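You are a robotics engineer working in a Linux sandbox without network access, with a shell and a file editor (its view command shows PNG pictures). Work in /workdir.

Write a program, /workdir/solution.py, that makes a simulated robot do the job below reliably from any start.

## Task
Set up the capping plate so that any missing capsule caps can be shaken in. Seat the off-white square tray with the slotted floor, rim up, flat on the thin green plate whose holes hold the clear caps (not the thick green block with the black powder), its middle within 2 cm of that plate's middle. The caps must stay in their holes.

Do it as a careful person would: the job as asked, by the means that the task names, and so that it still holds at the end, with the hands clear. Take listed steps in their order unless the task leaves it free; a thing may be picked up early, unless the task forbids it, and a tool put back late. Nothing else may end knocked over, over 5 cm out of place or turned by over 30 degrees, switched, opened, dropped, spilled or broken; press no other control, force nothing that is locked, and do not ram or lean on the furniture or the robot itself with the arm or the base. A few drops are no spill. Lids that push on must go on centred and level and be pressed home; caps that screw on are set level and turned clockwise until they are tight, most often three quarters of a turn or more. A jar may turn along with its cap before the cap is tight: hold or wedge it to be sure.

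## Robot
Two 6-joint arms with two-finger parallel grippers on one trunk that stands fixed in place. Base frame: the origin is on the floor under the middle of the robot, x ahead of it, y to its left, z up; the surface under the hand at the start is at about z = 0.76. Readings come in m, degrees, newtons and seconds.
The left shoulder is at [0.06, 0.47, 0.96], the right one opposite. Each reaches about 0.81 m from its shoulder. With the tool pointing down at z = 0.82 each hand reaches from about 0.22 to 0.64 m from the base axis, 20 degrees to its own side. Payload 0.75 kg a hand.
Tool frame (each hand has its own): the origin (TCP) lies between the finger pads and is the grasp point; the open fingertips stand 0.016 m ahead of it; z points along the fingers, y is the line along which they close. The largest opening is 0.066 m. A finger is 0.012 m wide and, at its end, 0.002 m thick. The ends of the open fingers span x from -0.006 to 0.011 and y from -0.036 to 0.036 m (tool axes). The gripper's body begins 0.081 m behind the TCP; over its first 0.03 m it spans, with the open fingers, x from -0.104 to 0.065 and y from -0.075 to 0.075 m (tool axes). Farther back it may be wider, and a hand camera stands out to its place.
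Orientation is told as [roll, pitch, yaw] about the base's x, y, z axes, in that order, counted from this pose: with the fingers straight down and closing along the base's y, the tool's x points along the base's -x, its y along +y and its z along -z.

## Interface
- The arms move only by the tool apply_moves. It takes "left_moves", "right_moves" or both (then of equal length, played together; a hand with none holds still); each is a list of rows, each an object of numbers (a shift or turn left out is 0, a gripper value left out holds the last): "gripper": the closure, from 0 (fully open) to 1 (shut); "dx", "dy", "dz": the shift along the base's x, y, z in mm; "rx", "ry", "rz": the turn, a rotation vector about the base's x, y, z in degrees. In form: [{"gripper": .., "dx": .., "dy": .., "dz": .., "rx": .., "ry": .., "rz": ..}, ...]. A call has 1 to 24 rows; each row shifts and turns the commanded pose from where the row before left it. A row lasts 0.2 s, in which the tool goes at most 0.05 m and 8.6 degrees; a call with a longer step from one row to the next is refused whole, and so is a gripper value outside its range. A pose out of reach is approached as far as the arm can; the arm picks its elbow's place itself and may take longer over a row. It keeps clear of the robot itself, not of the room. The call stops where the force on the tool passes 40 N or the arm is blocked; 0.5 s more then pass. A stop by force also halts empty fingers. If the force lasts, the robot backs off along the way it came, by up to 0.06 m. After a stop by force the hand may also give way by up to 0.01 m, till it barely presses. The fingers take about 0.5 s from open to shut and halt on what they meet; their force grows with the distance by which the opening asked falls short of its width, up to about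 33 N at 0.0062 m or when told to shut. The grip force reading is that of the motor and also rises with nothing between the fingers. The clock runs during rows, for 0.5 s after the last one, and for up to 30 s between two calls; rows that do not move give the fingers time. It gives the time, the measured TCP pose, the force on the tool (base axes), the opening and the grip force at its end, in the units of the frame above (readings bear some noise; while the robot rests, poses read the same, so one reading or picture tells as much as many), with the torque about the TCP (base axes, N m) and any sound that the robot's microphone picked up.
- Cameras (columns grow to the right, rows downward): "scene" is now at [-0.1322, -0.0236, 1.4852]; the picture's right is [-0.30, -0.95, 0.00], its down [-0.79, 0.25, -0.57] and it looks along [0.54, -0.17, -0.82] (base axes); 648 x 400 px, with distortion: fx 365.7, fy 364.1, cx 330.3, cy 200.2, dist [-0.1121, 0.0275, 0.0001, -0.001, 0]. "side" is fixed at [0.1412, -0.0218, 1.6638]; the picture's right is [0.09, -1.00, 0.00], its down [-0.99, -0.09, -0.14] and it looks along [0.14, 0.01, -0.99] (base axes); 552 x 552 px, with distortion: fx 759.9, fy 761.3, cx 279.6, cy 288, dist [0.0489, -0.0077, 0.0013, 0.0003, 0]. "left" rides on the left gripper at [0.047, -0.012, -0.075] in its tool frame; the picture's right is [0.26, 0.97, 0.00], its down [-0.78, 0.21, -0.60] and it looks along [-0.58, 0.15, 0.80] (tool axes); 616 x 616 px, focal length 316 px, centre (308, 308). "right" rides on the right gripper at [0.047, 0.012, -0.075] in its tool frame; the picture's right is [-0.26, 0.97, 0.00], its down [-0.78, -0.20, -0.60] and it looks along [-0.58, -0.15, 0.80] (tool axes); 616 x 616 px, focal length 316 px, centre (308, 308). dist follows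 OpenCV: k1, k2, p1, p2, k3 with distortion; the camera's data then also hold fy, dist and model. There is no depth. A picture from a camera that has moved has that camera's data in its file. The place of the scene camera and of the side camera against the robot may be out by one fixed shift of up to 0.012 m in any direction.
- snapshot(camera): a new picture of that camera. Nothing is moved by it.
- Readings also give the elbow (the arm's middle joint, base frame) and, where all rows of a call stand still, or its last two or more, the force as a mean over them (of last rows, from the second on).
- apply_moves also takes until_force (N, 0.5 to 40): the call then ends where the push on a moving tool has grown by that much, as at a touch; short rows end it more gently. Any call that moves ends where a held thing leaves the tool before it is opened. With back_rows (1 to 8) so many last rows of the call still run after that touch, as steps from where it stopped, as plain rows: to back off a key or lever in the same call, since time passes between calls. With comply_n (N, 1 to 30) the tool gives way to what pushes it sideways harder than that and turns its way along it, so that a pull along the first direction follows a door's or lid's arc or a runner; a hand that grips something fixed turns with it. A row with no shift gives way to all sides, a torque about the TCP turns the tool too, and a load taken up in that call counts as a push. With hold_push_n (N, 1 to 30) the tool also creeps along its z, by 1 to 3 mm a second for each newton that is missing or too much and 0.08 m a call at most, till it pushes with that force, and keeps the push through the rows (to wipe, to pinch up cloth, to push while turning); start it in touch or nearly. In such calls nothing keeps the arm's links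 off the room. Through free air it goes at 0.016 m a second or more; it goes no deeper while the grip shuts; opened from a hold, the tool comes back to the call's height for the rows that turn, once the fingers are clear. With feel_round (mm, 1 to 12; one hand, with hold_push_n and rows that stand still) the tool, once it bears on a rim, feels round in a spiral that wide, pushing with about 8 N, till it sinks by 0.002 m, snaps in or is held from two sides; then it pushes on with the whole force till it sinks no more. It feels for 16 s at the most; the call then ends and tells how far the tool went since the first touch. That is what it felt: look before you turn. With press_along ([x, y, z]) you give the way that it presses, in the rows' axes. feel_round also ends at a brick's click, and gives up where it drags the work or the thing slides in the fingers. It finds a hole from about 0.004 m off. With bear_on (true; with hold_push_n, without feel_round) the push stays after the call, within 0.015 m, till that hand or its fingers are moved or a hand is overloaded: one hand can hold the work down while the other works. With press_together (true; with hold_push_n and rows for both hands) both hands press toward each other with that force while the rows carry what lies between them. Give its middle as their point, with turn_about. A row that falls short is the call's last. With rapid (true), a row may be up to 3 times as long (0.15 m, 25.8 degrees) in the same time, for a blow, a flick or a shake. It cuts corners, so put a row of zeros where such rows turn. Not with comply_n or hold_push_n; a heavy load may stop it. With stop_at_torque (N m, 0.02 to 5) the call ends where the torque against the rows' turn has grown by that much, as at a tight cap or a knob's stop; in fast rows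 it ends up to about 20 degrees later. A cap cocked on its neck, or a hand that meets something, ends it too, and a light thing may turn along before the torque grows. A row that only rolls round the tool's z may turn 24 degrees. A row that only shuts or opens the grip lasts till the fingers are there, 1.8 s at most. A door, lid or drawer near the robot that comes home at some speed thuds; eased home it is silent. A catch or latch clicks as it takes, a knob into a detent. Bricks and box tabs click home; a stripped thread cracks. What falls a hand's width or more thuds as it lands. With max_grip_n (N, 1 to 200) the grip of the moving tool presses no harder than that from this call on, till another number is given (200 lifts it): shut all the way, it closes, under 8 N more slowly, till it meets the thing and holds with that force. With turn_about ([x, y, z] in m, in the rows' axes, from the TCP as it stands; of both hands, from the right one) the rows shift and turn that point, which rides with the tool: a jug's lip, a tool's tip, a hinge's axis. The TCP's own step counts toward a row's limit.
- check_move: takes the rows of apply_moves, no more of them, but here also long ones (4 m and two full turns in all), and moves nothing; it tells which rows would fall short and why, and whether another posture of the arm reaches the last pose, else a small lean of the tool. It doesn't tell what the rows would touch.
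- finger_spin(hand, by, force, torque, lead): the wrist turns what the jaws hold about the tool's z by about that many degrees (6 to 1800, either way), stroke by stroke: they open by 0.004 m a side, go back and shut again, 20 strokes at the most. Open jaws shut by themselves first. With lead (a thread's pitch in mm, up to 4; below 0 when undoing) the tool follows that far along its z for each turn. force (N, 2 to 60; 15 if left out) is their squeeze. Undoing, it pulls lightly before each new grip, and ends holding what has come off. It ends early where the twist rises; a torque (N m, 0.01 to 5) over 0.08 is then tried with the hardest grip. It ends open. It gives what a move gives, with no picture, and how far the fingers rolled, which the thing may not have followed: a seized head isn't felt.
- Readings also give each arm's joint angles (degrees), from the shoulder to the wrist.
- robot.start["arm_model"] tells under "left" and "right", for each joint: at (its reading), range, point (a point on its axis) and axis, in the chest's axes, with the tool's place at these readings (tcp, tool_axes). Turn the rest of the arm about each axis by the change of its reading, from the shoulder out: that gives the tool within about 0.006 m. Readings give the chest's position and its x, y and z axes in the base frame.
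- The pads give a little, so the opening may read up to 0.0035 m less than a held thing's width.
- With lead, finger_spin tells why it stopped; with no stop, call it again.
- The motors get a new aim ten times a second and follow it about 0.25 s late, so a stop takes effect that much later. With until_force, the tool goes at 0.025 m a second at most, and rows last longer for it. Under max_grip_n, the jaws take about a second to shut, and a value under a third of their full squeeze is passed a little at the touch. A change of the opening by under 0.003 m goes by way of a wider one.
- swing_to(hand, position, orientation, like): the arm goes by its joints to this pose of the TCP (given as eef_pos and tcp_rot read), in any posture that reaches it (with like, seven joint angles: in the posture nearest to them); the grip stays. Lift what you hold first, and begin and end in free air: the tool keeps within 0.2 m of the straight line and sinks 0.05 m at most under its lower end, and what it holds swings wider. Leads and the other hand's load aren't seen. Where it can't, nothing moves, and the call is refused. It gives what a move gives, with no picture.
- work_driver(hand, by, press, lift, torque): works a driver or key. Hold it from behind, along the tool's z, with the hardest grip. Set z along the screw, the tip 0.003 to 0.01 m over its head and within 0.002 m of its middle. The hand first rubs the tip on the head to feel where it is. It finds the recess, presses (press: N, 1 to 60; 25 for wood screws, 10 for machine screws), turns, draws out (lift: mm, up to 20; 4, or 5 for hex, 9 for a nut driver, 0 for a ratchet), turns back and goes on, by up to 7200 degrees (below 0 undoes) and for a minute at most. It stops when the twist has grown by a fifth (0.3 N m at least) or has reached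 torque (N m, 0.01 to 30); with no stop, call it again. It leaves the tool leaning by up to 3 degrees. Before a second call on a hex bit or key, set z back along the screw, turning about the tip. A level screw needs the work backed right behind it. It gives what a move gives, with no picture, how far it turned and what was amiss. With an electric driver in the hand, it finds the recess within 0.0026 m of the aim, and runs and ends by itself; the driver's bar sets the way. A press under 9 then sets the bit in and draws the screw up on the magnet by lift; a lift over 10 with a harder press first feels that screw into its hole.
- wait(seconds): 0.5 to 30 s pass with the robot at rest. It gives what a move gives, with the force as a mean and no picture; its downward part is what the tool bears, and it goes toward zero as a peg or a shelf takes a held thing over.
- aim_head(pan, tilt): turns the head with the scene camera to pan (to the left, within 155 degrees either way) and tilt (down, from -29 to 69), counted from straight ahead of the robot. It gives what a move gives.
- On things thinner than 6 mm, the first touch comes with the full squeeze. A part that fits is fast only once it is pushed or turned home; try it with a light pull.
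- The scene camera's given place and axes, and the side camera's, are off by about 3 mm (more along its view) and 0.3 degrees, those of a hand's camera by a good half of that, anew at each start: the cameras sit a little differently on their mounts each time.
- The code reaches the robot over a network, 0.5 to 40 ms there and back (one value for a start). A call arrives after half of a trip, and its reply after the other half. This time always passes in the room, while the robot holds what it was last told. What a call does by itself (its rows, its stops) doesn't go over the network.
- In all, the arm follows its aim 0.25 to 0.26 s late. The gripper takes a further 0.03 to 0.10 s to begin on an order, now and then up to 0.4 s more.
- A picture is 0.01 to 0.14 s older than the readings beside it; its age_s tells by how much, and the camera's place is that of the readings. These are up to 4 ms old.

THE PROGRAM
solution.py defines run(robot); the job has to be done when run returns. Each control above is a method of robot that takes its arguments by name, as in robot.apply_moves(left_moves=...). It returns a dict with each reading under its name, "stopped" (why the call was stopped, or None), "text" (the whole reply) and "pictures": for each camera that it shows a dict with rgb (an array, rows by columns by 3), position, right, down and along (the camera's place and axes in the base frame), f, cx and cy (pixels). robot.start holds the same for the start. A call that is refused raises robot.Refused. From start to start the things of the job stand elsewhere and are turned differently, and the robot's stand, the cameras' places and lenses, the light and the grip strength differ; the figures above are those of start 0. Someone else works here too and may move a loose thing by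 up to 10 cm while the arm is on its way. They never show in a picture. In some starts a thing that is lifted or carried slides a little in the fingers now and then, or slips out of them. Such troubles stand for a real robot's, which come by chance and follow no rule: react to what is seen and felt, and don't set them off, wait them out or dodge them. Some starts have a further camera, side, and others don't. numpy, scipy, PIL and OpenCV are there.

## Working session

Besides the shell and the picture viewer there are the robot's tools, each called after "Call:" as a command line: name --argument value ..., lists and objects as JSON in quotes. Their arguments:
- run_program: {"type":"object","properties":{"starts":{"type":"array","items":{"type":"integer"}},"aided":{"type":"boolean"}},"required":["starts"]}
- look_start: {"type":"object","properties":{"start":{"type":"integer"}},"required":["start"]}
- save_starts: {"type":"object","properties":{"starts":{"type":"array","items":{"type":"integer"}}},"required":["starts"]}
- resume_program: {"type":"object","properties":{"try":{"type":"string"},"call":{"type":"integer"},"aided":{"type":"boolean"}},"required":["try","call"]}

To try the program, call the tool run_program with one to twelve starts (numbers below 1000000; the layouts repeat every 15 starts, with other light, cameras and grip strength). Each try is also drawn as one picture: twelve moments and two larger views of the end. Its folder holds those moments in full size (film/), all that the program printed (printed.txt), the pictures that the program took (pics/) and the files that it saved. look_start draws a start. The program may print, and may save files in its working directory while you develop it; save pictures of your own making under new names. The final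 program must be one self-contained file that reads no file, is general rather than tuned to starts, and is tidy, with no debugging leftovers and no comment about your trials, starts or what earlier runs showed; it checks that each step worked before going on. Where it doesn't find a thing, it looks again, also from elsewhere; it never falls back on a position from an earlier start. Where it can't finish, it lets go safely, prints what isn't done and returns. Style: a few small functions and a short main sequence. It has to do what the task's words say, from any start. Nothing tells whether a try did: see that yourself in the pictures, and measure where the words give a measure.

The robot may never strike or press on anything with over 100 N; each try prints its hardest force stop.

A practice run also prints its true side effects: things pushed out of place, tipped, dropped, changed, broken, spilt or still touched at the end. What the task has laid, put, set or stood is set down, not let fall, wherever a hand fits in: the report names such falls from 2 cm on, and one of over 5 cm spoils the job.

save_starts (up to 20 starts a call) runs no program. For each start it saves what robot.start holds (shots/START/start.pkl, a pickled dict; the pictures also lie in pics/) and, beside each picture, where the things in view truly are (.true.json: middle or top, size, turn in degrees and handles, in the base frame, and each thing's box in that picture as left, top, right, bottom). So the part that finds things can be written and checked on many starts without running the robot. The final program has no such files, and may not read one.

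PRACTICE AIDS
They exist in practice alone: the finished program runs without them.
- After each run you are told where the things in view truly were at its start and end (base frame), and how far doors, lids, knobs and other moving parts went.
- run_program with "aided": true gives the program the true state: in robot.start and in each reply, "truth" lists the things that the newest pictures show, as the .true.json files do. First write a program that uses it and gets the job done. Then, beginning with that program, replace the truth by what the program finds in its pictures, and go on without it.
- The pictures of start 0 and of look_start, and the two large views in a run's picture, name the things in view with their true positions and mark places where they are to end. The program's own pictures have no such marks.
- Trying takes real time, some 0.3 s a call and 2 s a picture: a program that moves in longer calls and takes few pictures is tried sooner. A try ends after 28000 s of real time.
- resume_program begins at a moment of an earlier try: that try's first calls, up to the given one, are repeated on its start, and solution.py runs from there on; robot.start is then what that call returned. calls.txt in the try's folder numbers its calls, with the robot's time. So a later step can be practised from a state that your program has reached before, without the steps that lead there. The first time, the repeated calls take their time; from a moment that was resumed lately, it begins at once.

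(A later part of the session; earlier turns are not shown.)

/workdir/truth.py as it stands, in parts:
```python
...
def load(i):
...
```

View /workdir/view/a.png

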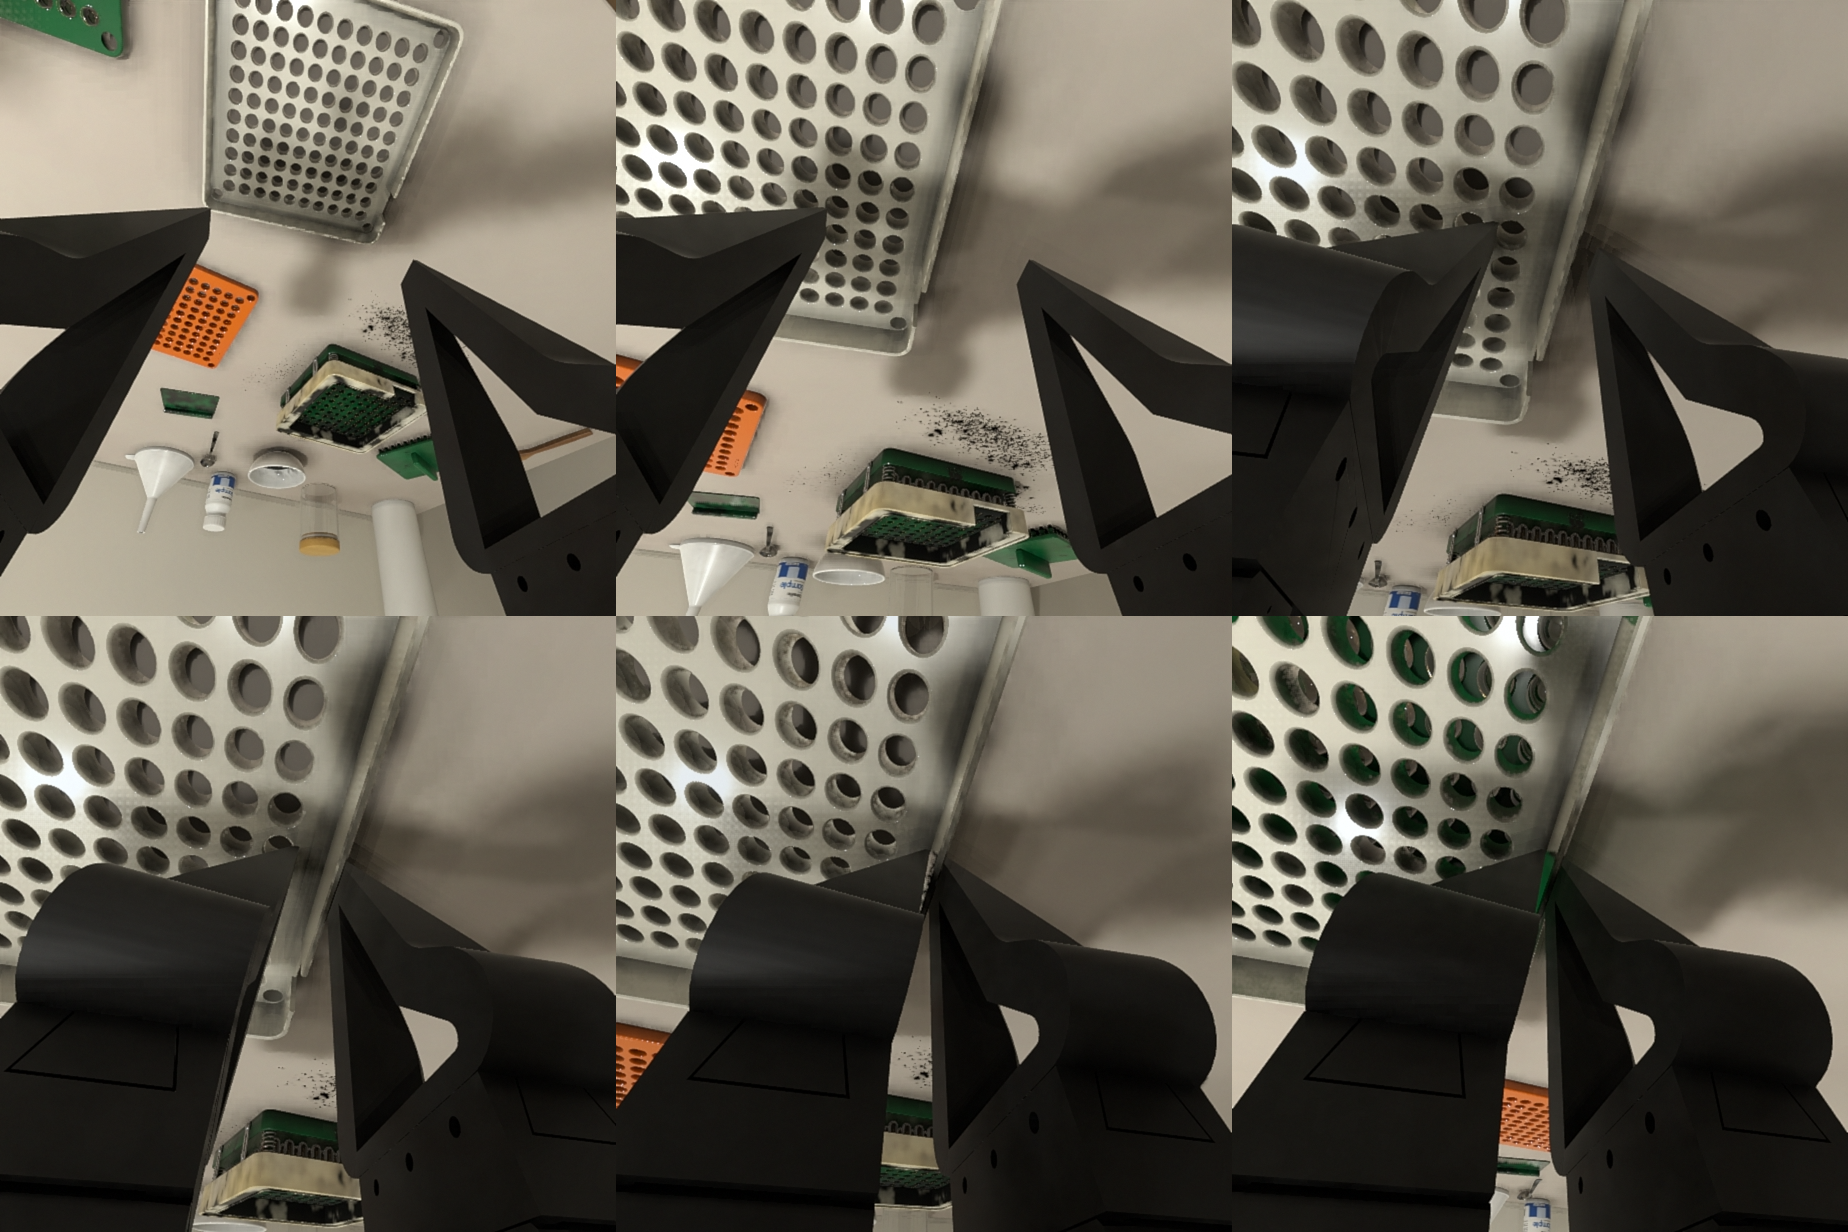

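View /workdir/view/b.png

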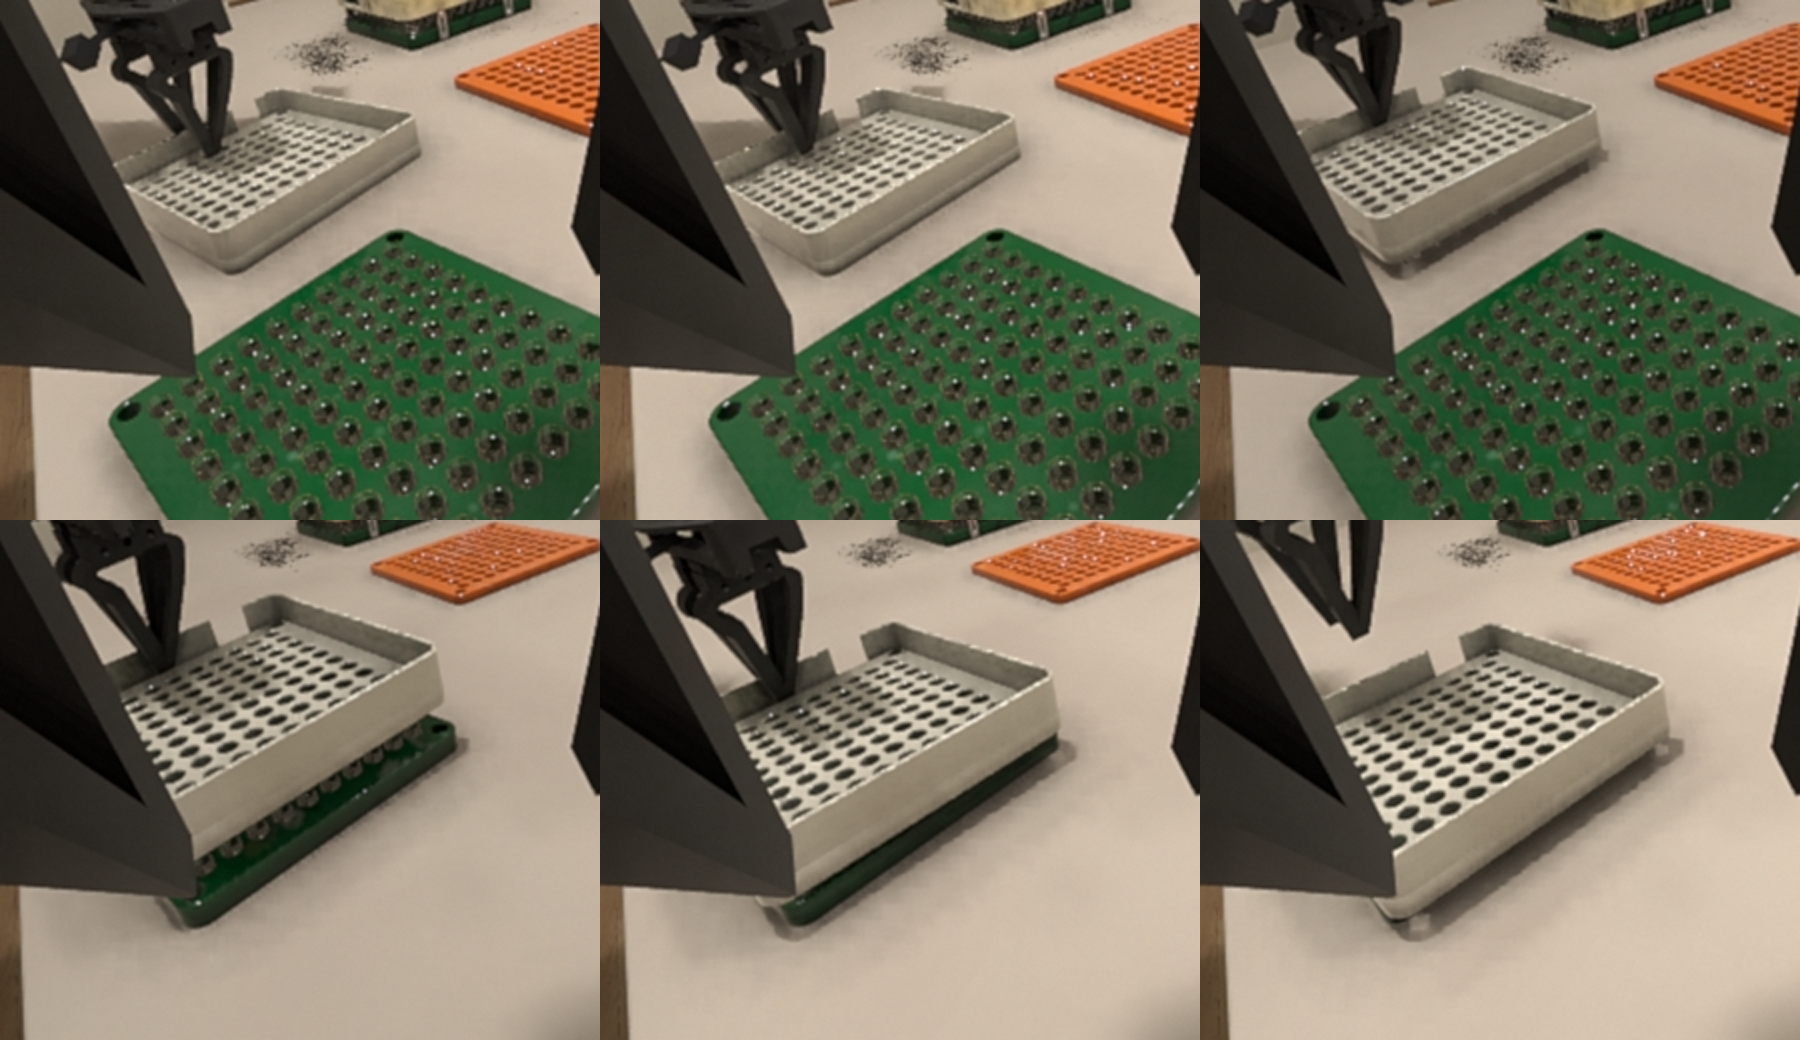

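```bash
cd /workdir; cat > vis.py <<'E'
import cv2
import numpy as np
from scipy.spatial import cKDTree
from scipy.spatial.transform import Rotation

TABLE = 0.76
PITCH = 0.013
ROWS = 10
FACE = {"tray": 0.010, "plate": 0.012}
HOLE = {"tray": 0.0050, "plate": 0.0044}


def frame(position=(0, 0, 0), yaw=0.0):
    pose = np.eye(4)
    pose[:3, :3] = Rotation.from_euler("z", yaw, degrees=True).as_matrix()
    pose[:3, 3] = position
    return pose

def yaw_of(pose):
    return np.degrees(np.arctan2(pose[1, 0], pose[0, 0]))

def tilt_of(pose):
    return np.degrees(np.arccos(min(1.0, pose[2, 2])))

inv = np.linalg.inv


class View:
    def __init__(self, picture):
        self.rgb = picture["rgb"]
        self.pose = frame(picture["position"])
        axes = np.column_stack([picture[k] for k in ("right", "down", "along")])
        self.pose[:3, :3] = Rotation.from_matrix(axes).as_matrix()
        self.lens = np.array([[picture["f"], 0, picture["cx"] - 0.5],
                              [0, picture.get("fy", picture["f"]), picture["cy"] - 0.5], [0, 0, 1]])
        self.dist = np.array(picture.get("dist", np.zeros(5)), float)

    def pixels(self, plane, xy):
        to_camera = inv(self.pose) @ plane
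        p = xy @ to_camera[:3, :2].T + to_camera[:3, 3]
        x, y = np.moveaxis(p[..., :2] / np.maximum(p[..., 2:], 1e-3), -1, 0)
        k1, k2, p1, p2, k3 = self.dist
        r2 = np.minimum(x * x + y * y, 3.0)
        gain = 1 + r2 * (k1 + r2 * (k2 + r2 * k3))
        bent = np.stack([x * gain + 2 * p1 * x * y + p2 * (r2 + 2 * x * x),
                         y * gain + 2 * p2 * x * y + p1 * (r2 + 2 * y * y)], -1)
        return bent * np.diag(self.lens)[:2] + self.lens[:2, 2]

    def colours(self, plane, xy):
        uv = np.clip(self.pixels(plane, xy), -9, 9999).astype(np.float32)
        flat = uv.reshape(-1, uv.shape[-2], 2)
        return cv2.remap(self.rgb, flat, None, cv2.INTER_CUBIC).reshape(xy.shape[:-1] + (3,)).astype(np.float32)

    def solve(self, plane, xy, seen_at):
        """Pose of a flat pattern whose points xy appear at seen_at on the given plane."""
        start = inv(self.pose) @ plane
        points = np.c_[xy, np.zeros(len(xy))]
        uv = self.pixels(plane, seen_at)
        _, turn, shift = cv2.solvePnP(points, uv, self.lens, self.dist, cv2.Rodrigues(start[:3, :3])[0], start[:3, 3:].copy(), True)
        pose = frame(shift.ravel())
        pose[:3, :3] = cv2.Rodrigues(turn)[0]
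        return self.pose @ pose


def mesh(half, step):
    line = np.arange(-round(half / step), round(half / step) + 1) * step
    return np.stack(np.meshgrid(line, line), -1)


def greenness(rgb):
    return (rgb[..., 1] - np.maximum(rgb[..., 0], rgb[..., 2])) / (rgb[..., 1] + 12)


def dark_spots(view, plane, half):
    step = PITCH / 14
    xy = mesh(half, step)
    rgb = view.colours(plane, xy)
    smooth = cv2.GaussianBlur(np.log(rgb[..., 1] + 20), None, 0.0029 / step)
    xx, yy, cross = (cv2.Sobel(smooth, -1, *order) for order in ((2, 0), (0, 2), (1, 1)))
    bowl = (xx + yy) / 2 - np.hypot((xx - yy) / 2, cross)
    peak = (bowl == cv2.dilate(bowl, np.ones((9, 9)))) & (bowl > 0.004)
    return xy[peak], bowl[peak]

STEPS = np.array([(1, 0), (0, 1), (-1, 0), (0, -1)])

def warp(matrix, points):
    return cv2.perspectiveTransform(np.array(points, float)[None], matrix)[0]

def grow_lattice(tree, depth, seed):
    spots = tree.data
    gaps, near = tree.query(spots[seed], 5)
    if not 0.75 * PITCH < gaps[1] <= gaps[4] < 1.3 * PITCH:
        return None
    arms = spots[near[1:]] - spots[seed]
    order = np.argsort(np.arctan2(arms[:, 1], arms[:, 0]))
    arms = arms[order]
    a, b = (arms[0] - arms[2]) / 2, (arms[1] - arms[3]) / 2
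    if np.abs(arms[:2] + arms[2:]).max() > 0.25 * PITCH or abs(a @ b) > 0.3 * PITCH ** 2:
        return None
    matrix = np.vstack([np.c_[a, b, spots[seed]], [0, 0, 1]])
    sites = {(0, 0): seed, **dict(zip(map(tuple, STEPS), near[1:][order]))}
    for _ in range(16):
        fringe = list({(i + di, j + dj) for i, j in sites for di in (-1, 0, 1) for dj in (-1, 0, 1)} - set(sites))
        gaps, near = tree.query(warp(matrix, fringe))
        weakest = 0.25 * np.median(depth[list(sites.values())])
        new = {site: k for site, gap, k in zip(fringe, gaps, near) if gap < 0.2 * PITCH and depth[k] > weakest}
        if not new:
            break
        sites.update(new)
        if len(sites) >= 12:
            fitted = cv2.findHomography(np.array(list(sites), float), spots[list(sites.values())])[0]
            matrix = matrix if fitted is None else fitted
    return (sites, matrix) if len(sites) >= 14 else None


def kind_of(rgb):
    r, g, b = np.moveaxis(rgb, -1, 0)
    return {"plate": greenness(rgb) > 0.12, "tray": (g > 55) & (greenness(rgb) < 0.06) & (greenness(rgb) > -0.25)}


def read_grid(view, plane, spots, sites, matrix):
    index = np.array(list(sites), float)
    between = view.colours(plane, warp(matrix, index + 0.5))
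    share = {kind: np.mean(mask) for kind, mask in kind_of(between).items()}
    kind = "plate" if share["plate"] > 0.3 else "tray" if share["tray"] > 0.7 else None
    if kind is None:
        return None
    span = mesh(2 * ROWS, 1).astype(float)
    rgb = view.colours(plane, warp(matrix, span.reshape(-1, 2)).reshape(span.shape))
    blank = kind_of(rgb)[kind] & (rgb[..., 1] > 0.5 * np.median(between[:, 1]))
    votes = -blank.astype(np.float32)
    cells = index.astype(int) + 2 * ROWS
    votes[cells[:, 1], cells[:, 0]] = 2
    score = cv2.matchTemplate(votes, np.ones((ROWS, ROWS), np.float32), cv2.TM_CCORR)
    second, best = np.sort(score.ravel())[-2:]
    row, col = np.unravel_index(score.argmax(), score.shape)
    centred = index - (span[row, col] + (ROWS - 1) / 2)
    inside = np.abs(centred).max(1) < ROWS / 2
    xy, at = centred[inside] * PITCH, spots[list(sites.values())][inside]
    flat = cv2.estimateAffinePartial2D(xy, at)[0]
    level = plane @ frame([*flat[:, 2], 0], yaw_of(flat))
    seen_at = warp((inv(level) @ plane)[np.ix_([0, 1, 3], [0, 1, 3])], at)
    return dict(kind=kind, n=int(inside.sum()), out=int((~inside).sum()), margin=best - second, best=best, level=level, pose=view.solve(level, xy, seen_at), xy=xy, scale=np.hypot(*flat[:, 0]), share=share)


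def find_grids(view, plane, half):
    spots, depth = dark_spots(view, plane, half)
    if len(spots) < 14:
        return []
    tree, used, grids = cKDTree(spots), set(), []
    for seed in np.argsort(-depth):
        lattice = None if seed in used else grow_lattice(tree, depth, seed)
        if lattice:
            used.update(lattice[0].values())
            grid = read_grid(view, plane, spots, *lattice)
            if grid:
                grids.append(grid)
    return grids
E
cat > t1.py <<'E'
from vis import *; from truth import load; import time,sys
for i in map(int,sys.argv[2:]):
    s,th,_=load(i); T={'tray':(th['capsule shaker tray']['centre'],th['capsule shaker tray']['yaw']),'plate':(th['capping plate face']['top'],th['capping plate face']['yaw'])}
    for cam in sys.argv[1].split(','):
        if cam not in s['pictures']: continue
        t0=time.time(); gs=find_grids(View(s['pictures'][cam]),frame([0.45,0,0.771]),0.45)
        o=[]
        for g in gs:
            c,y=T[g['kind']]
            o.append(f"{g['kind']} n{g['n']}+{g['out']} m{g['margin']:.0f} s{g['scale']:.3f} {((g['level'][:2,3]-c[:2])*1000).round(0)} y{(yaw_of(g['level'])-y+45)%90-45:.1f} z{g['pose'][2,3]:.3f} t{tilt_of(g['pose']):.1f}")
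        print(i,cam,f'{time.time()-t0:.1f}s',' | '.join(o))
E
python3 t1.py scene,side,left,right 0 1 2 3 4 5 6 7 8 9 10 11 12 13 14
```

```text
0 scene 0.4s plate n100+0 m21 s1.009 [3. 1.] y0.6 z0.778 t0.5 | tray n100+0 m20 s1.002 [-0.  3.] y0.1 z0.775 t0.6 | plate n15+0 m0 s1.016 [379. 395.] y-7.4 z0.797 t6.4 | tray n100+4 m14 s1.002 [-0.  3.] y0.1 z0.775 t0.6
0 side 0.2s tray n99+2 m23 s1.002 [-3.  2.] y0.1 z0.773 t0.8 | plate n100+1 m30 s1.005 [-1. -0.] y0.6 z0.781 t2.2
0 left 0.2s plate n91+3 m6 s1.102 [372. 448.] y-11.5 z0.795 t2.5 | tray n98+0 m20 s0.974 [ 3. 16.] y0.4 z0.764 t2.8 | tray n15+0 m1 s0.969 [300. 339.] y3.5 z0.795 t5.4
0 right 0.2s plate n81+0 m12 s1.022 [ 0. 16.] y-5.1 z0.777 t4.9
1 scene 0.2s tray n100+0 m27 s0.998 [5. 0.] y-0.1 z0.772 t0.5 | plate n47+1 m1 s1.046 [335. 563.] y-17.4 z0.809 t0.6 | plate n47+0 m0 s1.045 [349. 563.] y-17.5 z0.800 t0.6
1 side 0.2s tray n80+2 m12 s1.000 [0. 2.] y-0.3 z0.770 t1.1 | plate n100+2 m30 s1.006 [-0. -1.] y-0.4 z0.777 t0.1
1 left 0.2s tray n100+0 m26 s1.029 [16. 15.] y-0.9 z0.775 t4.9 | plate n74+0 m5 s0.955 [ 8. 22.] y-1.5 z0.758 t3.0
1 right 0.2s plate n100+0 m26 s1.058 [ 25. -12.] y-0.8 z0.783 t4.8 | tray n59+0 m7 s0.977 [ 21. -13.] y0.5 z0.766 t5.5
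2 scene 0.2s tray n100+0 m25 s1.003 [1. 8.] y-0.0 z0.775 t0.4
2 side 0.2s tray n100+0 m24 s1.001 [ 1. -1.] y0.3 z0.769 t1.0 | plate n76+2 m0 s1.030 [398. 531.] y0.8 z0.795 t0.3 | plate n87+2 m20 s1.007 [ 1. -2.] y-0.2 z0.781 t2.1
2 left 0.2s tray n95+0 m20 s1.007 [  9. -11.] y0.1 z0.770 t3.1 | plate n72+4 m4 s1.125 [435. 507.] y1.7 z0.801 t2.8 | plate n22+4 m0 s0.878 [304. 501.] y3.2 z0.710 t9.2
2 right 0.2s plate n99+1 m24 s1.012 [6. 3.] y0.1 z0.775 t0.9
3 scene 0.3s plate n99+0 m18 s1.009 [ 3. -3.] y0.2 z0.779 t0.4 | tray n100+0 m20 s1.005 [ 2. -2.] y-0.1 z0.776 t0.4
3 side 0.2s tray n100+0 m30 s1.006 [ 5. -1.] y0.1 z0.773 t1.2 | plate n100+1 m30 s1.003 [ 7. -2.] y0.5 z0.778 t1.7
3 left 0.2s tray n43+0 m10 s0.949 [10. 10.] y-0.4 z0.756 t2.0
3 right 0.2s tray n65+0 m10 s0.980 [ 2. -1.] y-0.8 z0.765 t0.6 | plate n100+2 m24 s0.998 [1. 3.] y-0.2 z0.772 t3.0
4 scene 0.2s tray n100+0 m26 s1.008 [11. -0.] y-0.2 z0.777 t0.2 | plate n98+1 m19 s1.011 [12. -2.] y-0.4 z0.777 t0.5 | plate n22+2 m1 s1.081 [353. 384.] y-11.8 z0.816 t1.0
4 side 0.2s tray n80+0 m17 s1.008 [6. 2.] y0.4 z0.777 t0.9 | plate n97+2 m23 s1.013 [ 8. -2.] y-0.1 z0.782 t0.6
4 left 0.2s tray n100+1 m28 s0.995 [-22. -11.] y0.9 z0.770 t3.9 | plate n84+0 m8 s0.946 [285. 428.] y-11.8 z0.765 t4.1 | plate n29+0 m6 s1.034 [-18. -19.] y1.4 z0.785 t5.5
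4 right 0.2s tray n88+0 m20 s0.958 [ -2. -17.] y4.7 z0.760 t3.6 | plate n100+0 m28 s1.011 [ 17. -13.] y3.9 z0.773 t2.5
5 scene 0.2s tray n100+0 m26 s1.007 [ 7. -2.] y-0.2 z0.776 t0.2
5 side 0.2s tray n73+0 m14 s1.005 [ 3. -1.] y-0.1 z0.775 t0.3 | plate n48+2 m5 s1.013 [ 5. -4.] y0.3 z0.783 t1.3
5 left 0.3s tray n97+0 m20 s1.013 [ -4. -12.] y1.5 z0.773 t3.3 | plate n80+2 m0 s1.027 [318. 502.] y44.6 z0.783 t2.2
5 right 0.2s plate n100+0 m26 s0.991 [-6.  0.] y1.2 z0.771 t1.9 | tray n54+0 m10 s0.981 [-9. -1.] y-0.2 z0.768 t1.6
6 scene 0.2s tray n100+0 m20 s1.009 [   8. -233.] y17.2 z0.777 t0.6 | tray n100+0 m28 s1.004 [6. 8.] y0.5 z0.775 t0.3 | plate n51+1 m0 s1.047 [325. 485.] y-22.3 z0.793 t1.4 | tray n12+2 m4 s0.992 [332. 290.] y-12.6 z0.841 t5.7
6 side 0.2s tray n83+0 m14 s1.000 [2. 3.] y0.2 z0.772 t1.8 | plate n49+0 m2 s1.012 [3. 2.] y-0.2 z0.782 t2.2
6 left 0.2s tray n100+0 m27 s0.997 [ 7. -5.] y4.2 z0.768 t2.9 | plate n63+0 m2 s1.118 [316. 486.] y-17.9 z0.799 t2.1 | plate n80+0 m16 s1.015 [25. -6.] y3.4 z0.774 t1.5
6 right 0.2s tray n74+0 m9 s0.974 [-5. -8.] y5.1 z0.762 t3.7 | plate n100+1 m26 s1.011 [14. -2.] y4.0 z0.772 t2.6
7 scene 0.2s tray n100+0 m27 s1.003 [4. 0.] y0.3 z0.774 t0.1 | plate n99+1 m18 s1.008 [ 6. -2.] y-0.6 z0.777 t0.3
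7 side 0.2s tray n66+0 m10 s1.001 [ 3. -3.] y0.4 z0.772 t0.4 | plate n100+0 m23 s1.011 [ 5. -6.] y-0.6 z0.782 t0.3
7 left 0.2s tray n100+0 m27 s1.001 [  4. -18.] y1.5 z0.770 t4.5 | plate n63+0 m0 s1.123 [253. 469.] y-32.6 z0.798 t3.3 | plate n14+0 m1 s1.058 [ 14. -30.] y0.3 z0.778 t4.3
7 right 0.2s plate n100+1 m23 s1.029 [14. 14.] y-1.2 z0.777 t2.8 | tray n49+0 m5 s1.033 [14. 20.] y0.8 z0.777 t2.4
8 scene 0.2s tray n100+0 m21 s1.007 [2. 0.] y-0.5 z0.776 t0.1 | plate n100+0 m22 s1.011 [ 4. -2.] y-0.3 z0.780 t0.3 | plate n15+1 m0 s1.053 [266. 559.] y-18.3 z0.802 t2.7
8 side 0.2s tray n100+0 m28 s1.003 [ 1. -0.] y-0.2 z0.773 t0.8 | plate n38+1 m0 s1.010 [270. 453.] y-18.6 z0.780 t2.8 | plate n100+3 m27 s1.019 [ 3. -2.] y-0.2 z0.788 t1.5
8 left 0.2s tray n100+1 m27 s0.981 [-5. 31.] y-2.6 z0.766 t4.1 | plate n76+0 m16 s0.919 [-16.  43.] y-1.4 z0.752 t4.7 | plate n74+0 m4 s1.100 [298. 505.] y-24.1 z0.798 t4.5
8 right 0.2s plate n72+1 m12 s0.959 [  3. -21.] y2.7 z0.762 t6.0
9 scene 0.2s tray n100+0 m29 s1.012 [ 8. -0.] y-0.6 z0.779 t0.4
9 side 0.2s plate n49+1 m3 s1.011 [-1.  0.] y0.2 z0.781 t2.6 | tray n100+0 m25 s0.999 [-0.  2.] y-0.3 z0.773 t1.2 | plate n27+0 m0 s1.024 [260. 510.] y-37.4 z0.801 t2.7
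9 left 0.2s tray n100+0 m28 s0.992 [-1.  9.] y-0.4 z0.767 t1.5 | plate n79+2 m2 s1.074 [327. 521.] y-39.4 z0.792 t1.5 | plate n29+0 m7 s0.968 [-1. 16.] y0.9 z0.764 t1.7 | plate n80+2 m2 s1.074 [327. 521.] y-39.4 z0.792 t1.5
9 right 0.2s plate n97+1 m24 s0.998 [-11.   1.] y-2.4 z0.773 t4.3
10 scene 0.2s tray n100+0 m25 s1.007 [7. 8.] y-0.2 z0.778 t0.5 | plate n99+0 m26 s1.010 [10.  6.] y-0.1 z0.778 t0.4 | plate n71+3 m1 s1.051 [209. 570.] y10.0 z0.805 t0.4
10 side 0.2s plate n100+1 m23 s1.010 [ 6. -3.] y-0.0 z0.784 t1.3 | tray n100+0 m25 s1.006 [ 2. -1.] y-0.1 z0.777 t0.6 | plate n60+0 m0 s1.026 [186. 560.] y9.9 z0.792 t0.5
10 left 0.3s tray n99+1 m21 s0.985 [ 5. 13.] y1.3 z0.766 t1.2 | plate n33+0 m2 s0.949 [ 5. 23.] y0.9 z0.763 t2.9 | plate n33+0 m0 s1.111 [199. 606.] y10.7 z0.800 t2.0
10 right 0.2s plate n65+0 m20 s0.999 [-5. -1.] y-0.7 z0.772 t1.9
11 scene 0.2s tray n100+2 m26 s1.007 [  9. -11.] y-0.1 z0.776 t0.6 | plate n99+1 m24 s1.015 [ 13. -15.] y-0.5 z0.781 t0.3 | plate n44+2 m1 s1.049 [257. 545.] y-14.5 z0.789 t1.9
11 side 0.2s tray n90+0 m19 s0.999 [1. 6.] y-0.1 z0.773 t1.3 | plate n99+2 m28 s1.003 [0. 4.] y-0.6 z0.768 t2.2
11 left 0.2s tray n92+0 m17 s1.012 [9. 7.] y0.1 z0.773 t3.2 | plate n35+0 m0 s1.205 [289. 519.] y-13.8 z0.813 t2.2 | plate n28+0 m3 s0.975 [6. 9.] y-1.7 z0.766 t1.1 | tray n100+0 m26 s1.020 [9. 7.] y-0.0 z0.772 t4.5
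11 right 0.2s plate n100+0 m30 s0.982 [-5.  0.] y0.5 z0.768 t1.7 | tray n71+0 m9 s0.977 [-9. -5.] y0.3 z0.766 t1.3
12 scene 0.2s tray n100+0 m22 s1.003 [-3.  5.] y-0.1 z0.773 t0.2
12 side 0.2s tray n100+0 m26 s1.000 [-0.  2.] y0.2 z0.772 t0.4 | plate n91+1 m18 s1.010 [1. 0.] y-0.1 z0.784 t5.1
12 left 0.2s tray n100+0 m25 s0.981 [-40. -17.] y3.3 z0.769 t8.0 | plate n50+0 m0 s1.016 [-22. -18.] y5.3 z0.777 t7.9 | plate n72+0 m0 s0.834 [160. 483.] y-42.1 z0.739 t7.1
12 right 0.2s plate n99+1 m23 s1.001 [-12.  13.] y1.8 z0.774 t2.8 | tray n32+0 m6 s1.015 [-22.  16.] y1.5 z0.778 t0.9
13 scene 0.3s tray n100+0 m22 s1.004 [ 6. -4.] y-0.2 z0.775 t0.3 | plate n36+0 m0 s1.060 [348. 577.] y-7.6 z0.803 t1.0
13 side 0.2s tray n100+0 m26 s0.997 [ 2. -1.] y0.0 z0.769 t1.4 | plate n85+1 m19 s1.005 [ 1. -3.] y0.4 z0.783 t1.9
13 left 0.2s tray n100+0 m26 s1.032 [ 23. -19.] y-2.6 z0.777 t3.4 | plate n45+0 m10 s1.042 [  1. -20.] y-4.9 z0.778 t3.4 | plate n73+0 m0 s1.178 [403. 555.] y-9.2 z0.812 t3.7
13 right 0.2s plate n99+3 m26 s1.005 [-3.  4.] y-0.0 z0.775 t4.3
14 scene 0.2s tray n100+0 m20 s1.010 [ 3. -8.] y0.7 z0.777 t0.8
14 side 0.3s tray n52+1 m2 s0.996 [-0.  0.] y0.2 z0.767 t11.3 | plate n90+2 m20 s1.010 [ 0. -3.] y-0.2 z0.779 t0.6
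14 left 0.3s tray n100+0 m28 s1.000 [ 1. 15.] y-2.9 z0.770 t1.8 | plate n54+0 m9 s0.947 [-20.  23.] y-2.9 z0.756 t2.5 | plate n48+0 m0 s1.113 [360. 514.] y-14.7 z0.801 t2.6
14 right 0.2s plate n99+1 m24 s0.990 [-5. -7.] y-1.2 z0.770 t1.5 | tray n17+0 m5 s0.956 [  5. -11.] y-2.4 z0.759 t6.0
```

```bash
cd /workdir; cat > t2.py <<'E'
from vis import *; from truth import load; import pickle
ims=[]
for i in [1,2,5,6,9,12,13,14]:
    s,th,_=load(i); t=th['capping plate face']
    v=View(s['pictures']['scene']); rgb=v.colours(frame(t['top'],t['yaw']),mesh(0.1,0.001))
    ims.append(np.vstack([rgb,np.repeat(np.clip(greenness(rgb)*600+60,0,255)[...,None],3,2)]))
row1=np.hstack(ims); ims=[]
for i,cam in [(1,'scene'),(10,'scene'),(6,'scene'),(2,'side'),(8,'left'),(4,'left'),(6,'left'),(0,'left')]:
    s,th,_=load(i); v=View(s['pictures'][cam]); g=[g for g in find_grids(v,frame([0.45,0,0.771]),0.45) if g['level'][0,3]>0.58 and g['kind']=='plate'][0]
    rgb=v.colours(g['pose'],mesh(0.1,0.001)); ims.append(np.vstack([rgb,np.repeat(np.clip(greenness(rgb)*600+60,0,255)[...,None],3,2)]))
cv2.imwrite('view/a.png',np.vstack([row1,np.hstack(ims)])[...,::-1])
log=pickle.load(open('runs/002_start4/log.pkl','rb'))
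ims=[]
for tag,c,r in log:
    v=View(r['pictures'][c]); 
    gs=find_grids(v,frame([0.35,0.1,0.771]),0.3)
    print(tag,c,[(g['kind'],g['n'],g['margin'],g['pose'][:3,3].round(4),round(yaw_of(g['pose']),1),round(tilt_of(g['pose']),1)) for g in gs])
    if tag in('look',):
        g=[g for g in gs if g['kind']=='tray'][0]
        for dz in (0,0.016,0.018,0.020):
            im=np.clip(v.colours(g['pose']@frame([0,0,dz]),mesh(0.085,0.00025)),0,255).astype(np.uint8)
            cv2.rectangle(im,(340-305,340-305),(340+305,340+305),(255,0,0),1)
            if dz==0:
                for i in range(10):
                    for j in range(0,10,3): cv2.circle(im,(int(340+(i-4.5)*52),int(340+(j-4.5)*52)),20,(255,0,0),1)
            ims.append(im)
cv2.imwrite('view/b.png',np.vstack([np.hstack(ims[:2]),np.hstack(ims[2:])])[...,::-1])
E
python3 t2.py
```

```text
look left [('tray', 99, np.float32(22.0), array([0.3668, 0.1767, 0.7683]), np.float64(-162.6), np.float64(5.2)), ('plate', 20, np.float32(0.0), array([0.6432, 0.3374, 0.7696]), np.float64(-88.1), np.float64(5.0))]
pre left [('tray', 70, np.float32(6.0000153), array([0.379 , 0.1825, 0.7688]), np.float64(-160.5), np.float64(2.6))]
pre2 left [('tray', 60, np.float32(8.000008), array([0.3822, 0.1839, 0.7686]), np.float64(-160.2), np.float64(2.1))]
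watch right [('tray', 79, np.float32(8.000015), array([0.3414, 0.2087, 0.7488]), np.float64(-157.5), np.float64(3.4)), ('plate', 100, np.float32(26.999985), array([ 0.3447, -0.0399,  0.7635]), np.float64(-161.6), np.float64(3.5))]
down left [('tray', 35, np.float32(2.0), array([0.3857, 0.1865, 0.7671]), np.float64(-159.3), np.float64(0.3))]
down right [('tray', 78, np.float32(8.999985), array([0.3411, 0.2081, 0.7486]), np.float64(-157.6), np.float64(3.4)), ('plate', 100, np.float32(27.000015), array([ 0.344 , -0.0398,  0.7634]), np.float64(-161.6), np.float64(3.6))]
shut left [('tray', 36, np.float32(1.0), array([0.3564, 0.189 , 0.7681]), np.float64(-160.7), np.float64(1.5))]
shut right [('tray', 78, np.float32(8.000015), array([0.3407, 0.2051, 0.7497]), np.float64(-158.7), np.float64(3.5)), ('plate', 100, np.float32(27.00003), array([ 0.3441, -0.0397,  0.7634]), np.float64(-161.7), np.float64(3.4))]
lift left [('tray', 25, np.float32(1.0), array([0.3825, 0.1622, 0.7814]), np.float64(-163.8), np.float64(4.7)), ('tray', 23, np.float32(3.0), array([0.3253, 0.173 , 0.7785]), np.float64(-162.2), np.float64(10.3))]
lift right [('tray', 78, np.float32(9.000015), array([0.3308, 0.2097, 0.7661]), np.float64(-160.8), np.float64(0.9)), ('plate', 100, np.float32(27.000015), array([ 0.344 , -0.0402,  0.7638]), np.float64(-161.7), np.float64(3.6))]
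watch2 right [('plate', 83, np.float32(12.0), array([ 0.3252, -0.0428,  0.7579]), np.float64(-160.8), np.float64(2.8)), ('tray', 65, np.float32(1.9999924), array([0.3084, 0.2218, 0.7615]), np.float64(-160.3), np.float64(1.1))]
carry left [('tray', 22, np.float32(0.0), array([ 0.35  , -0.0225,  0.7954]), np.float64(-166.5), np.float64(3.6)), ('tray', 22, np.float32(3.8146973e-06), array([ 0.3495, -0.0212,  0.7931]), np.float64(-169.5), np.float64(11.5))]
carry right [('tray', 76, np.float32(4.9999847), array([ 0.3193, -0.0232,  0.7837]), np.float64(-163.8), np.float64(2.6))]
set left [('tray', 41, np.float32(7.6293945e-06), array([ 0.3509, -0.0271,  0.7843]), np.float64(-169.3), np.float64(6.0))]
set right [('tray', 74, np.float32(4.9999847), array([ 0.3219, -0.0305,  0.7687]), np.float64(-164.6), np.float64(4.2))]
open right [('tray', 81, np.float32(6.0), array([ 0.3273, -0.0464,  0.7692]), np.float64(-163.2), np.float64(2.8))]
end left [('tray', 45, np.float32(0.0), array([ 0.3513, -0.0438,  0.7827]), np.float64(-166.3), np.float64(3.7))]
end right [('tray', 81, np.float32(5.0), array([ 0.3243, -0.035 ,  0.7674]), np.float64(-161.5), np.float64(1.5))][ WARN:0@2.449] global loadsave.cpp:1063 imwrite_ Unsupported depth image for selected encoder is fallbacked to CV_8U.
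```

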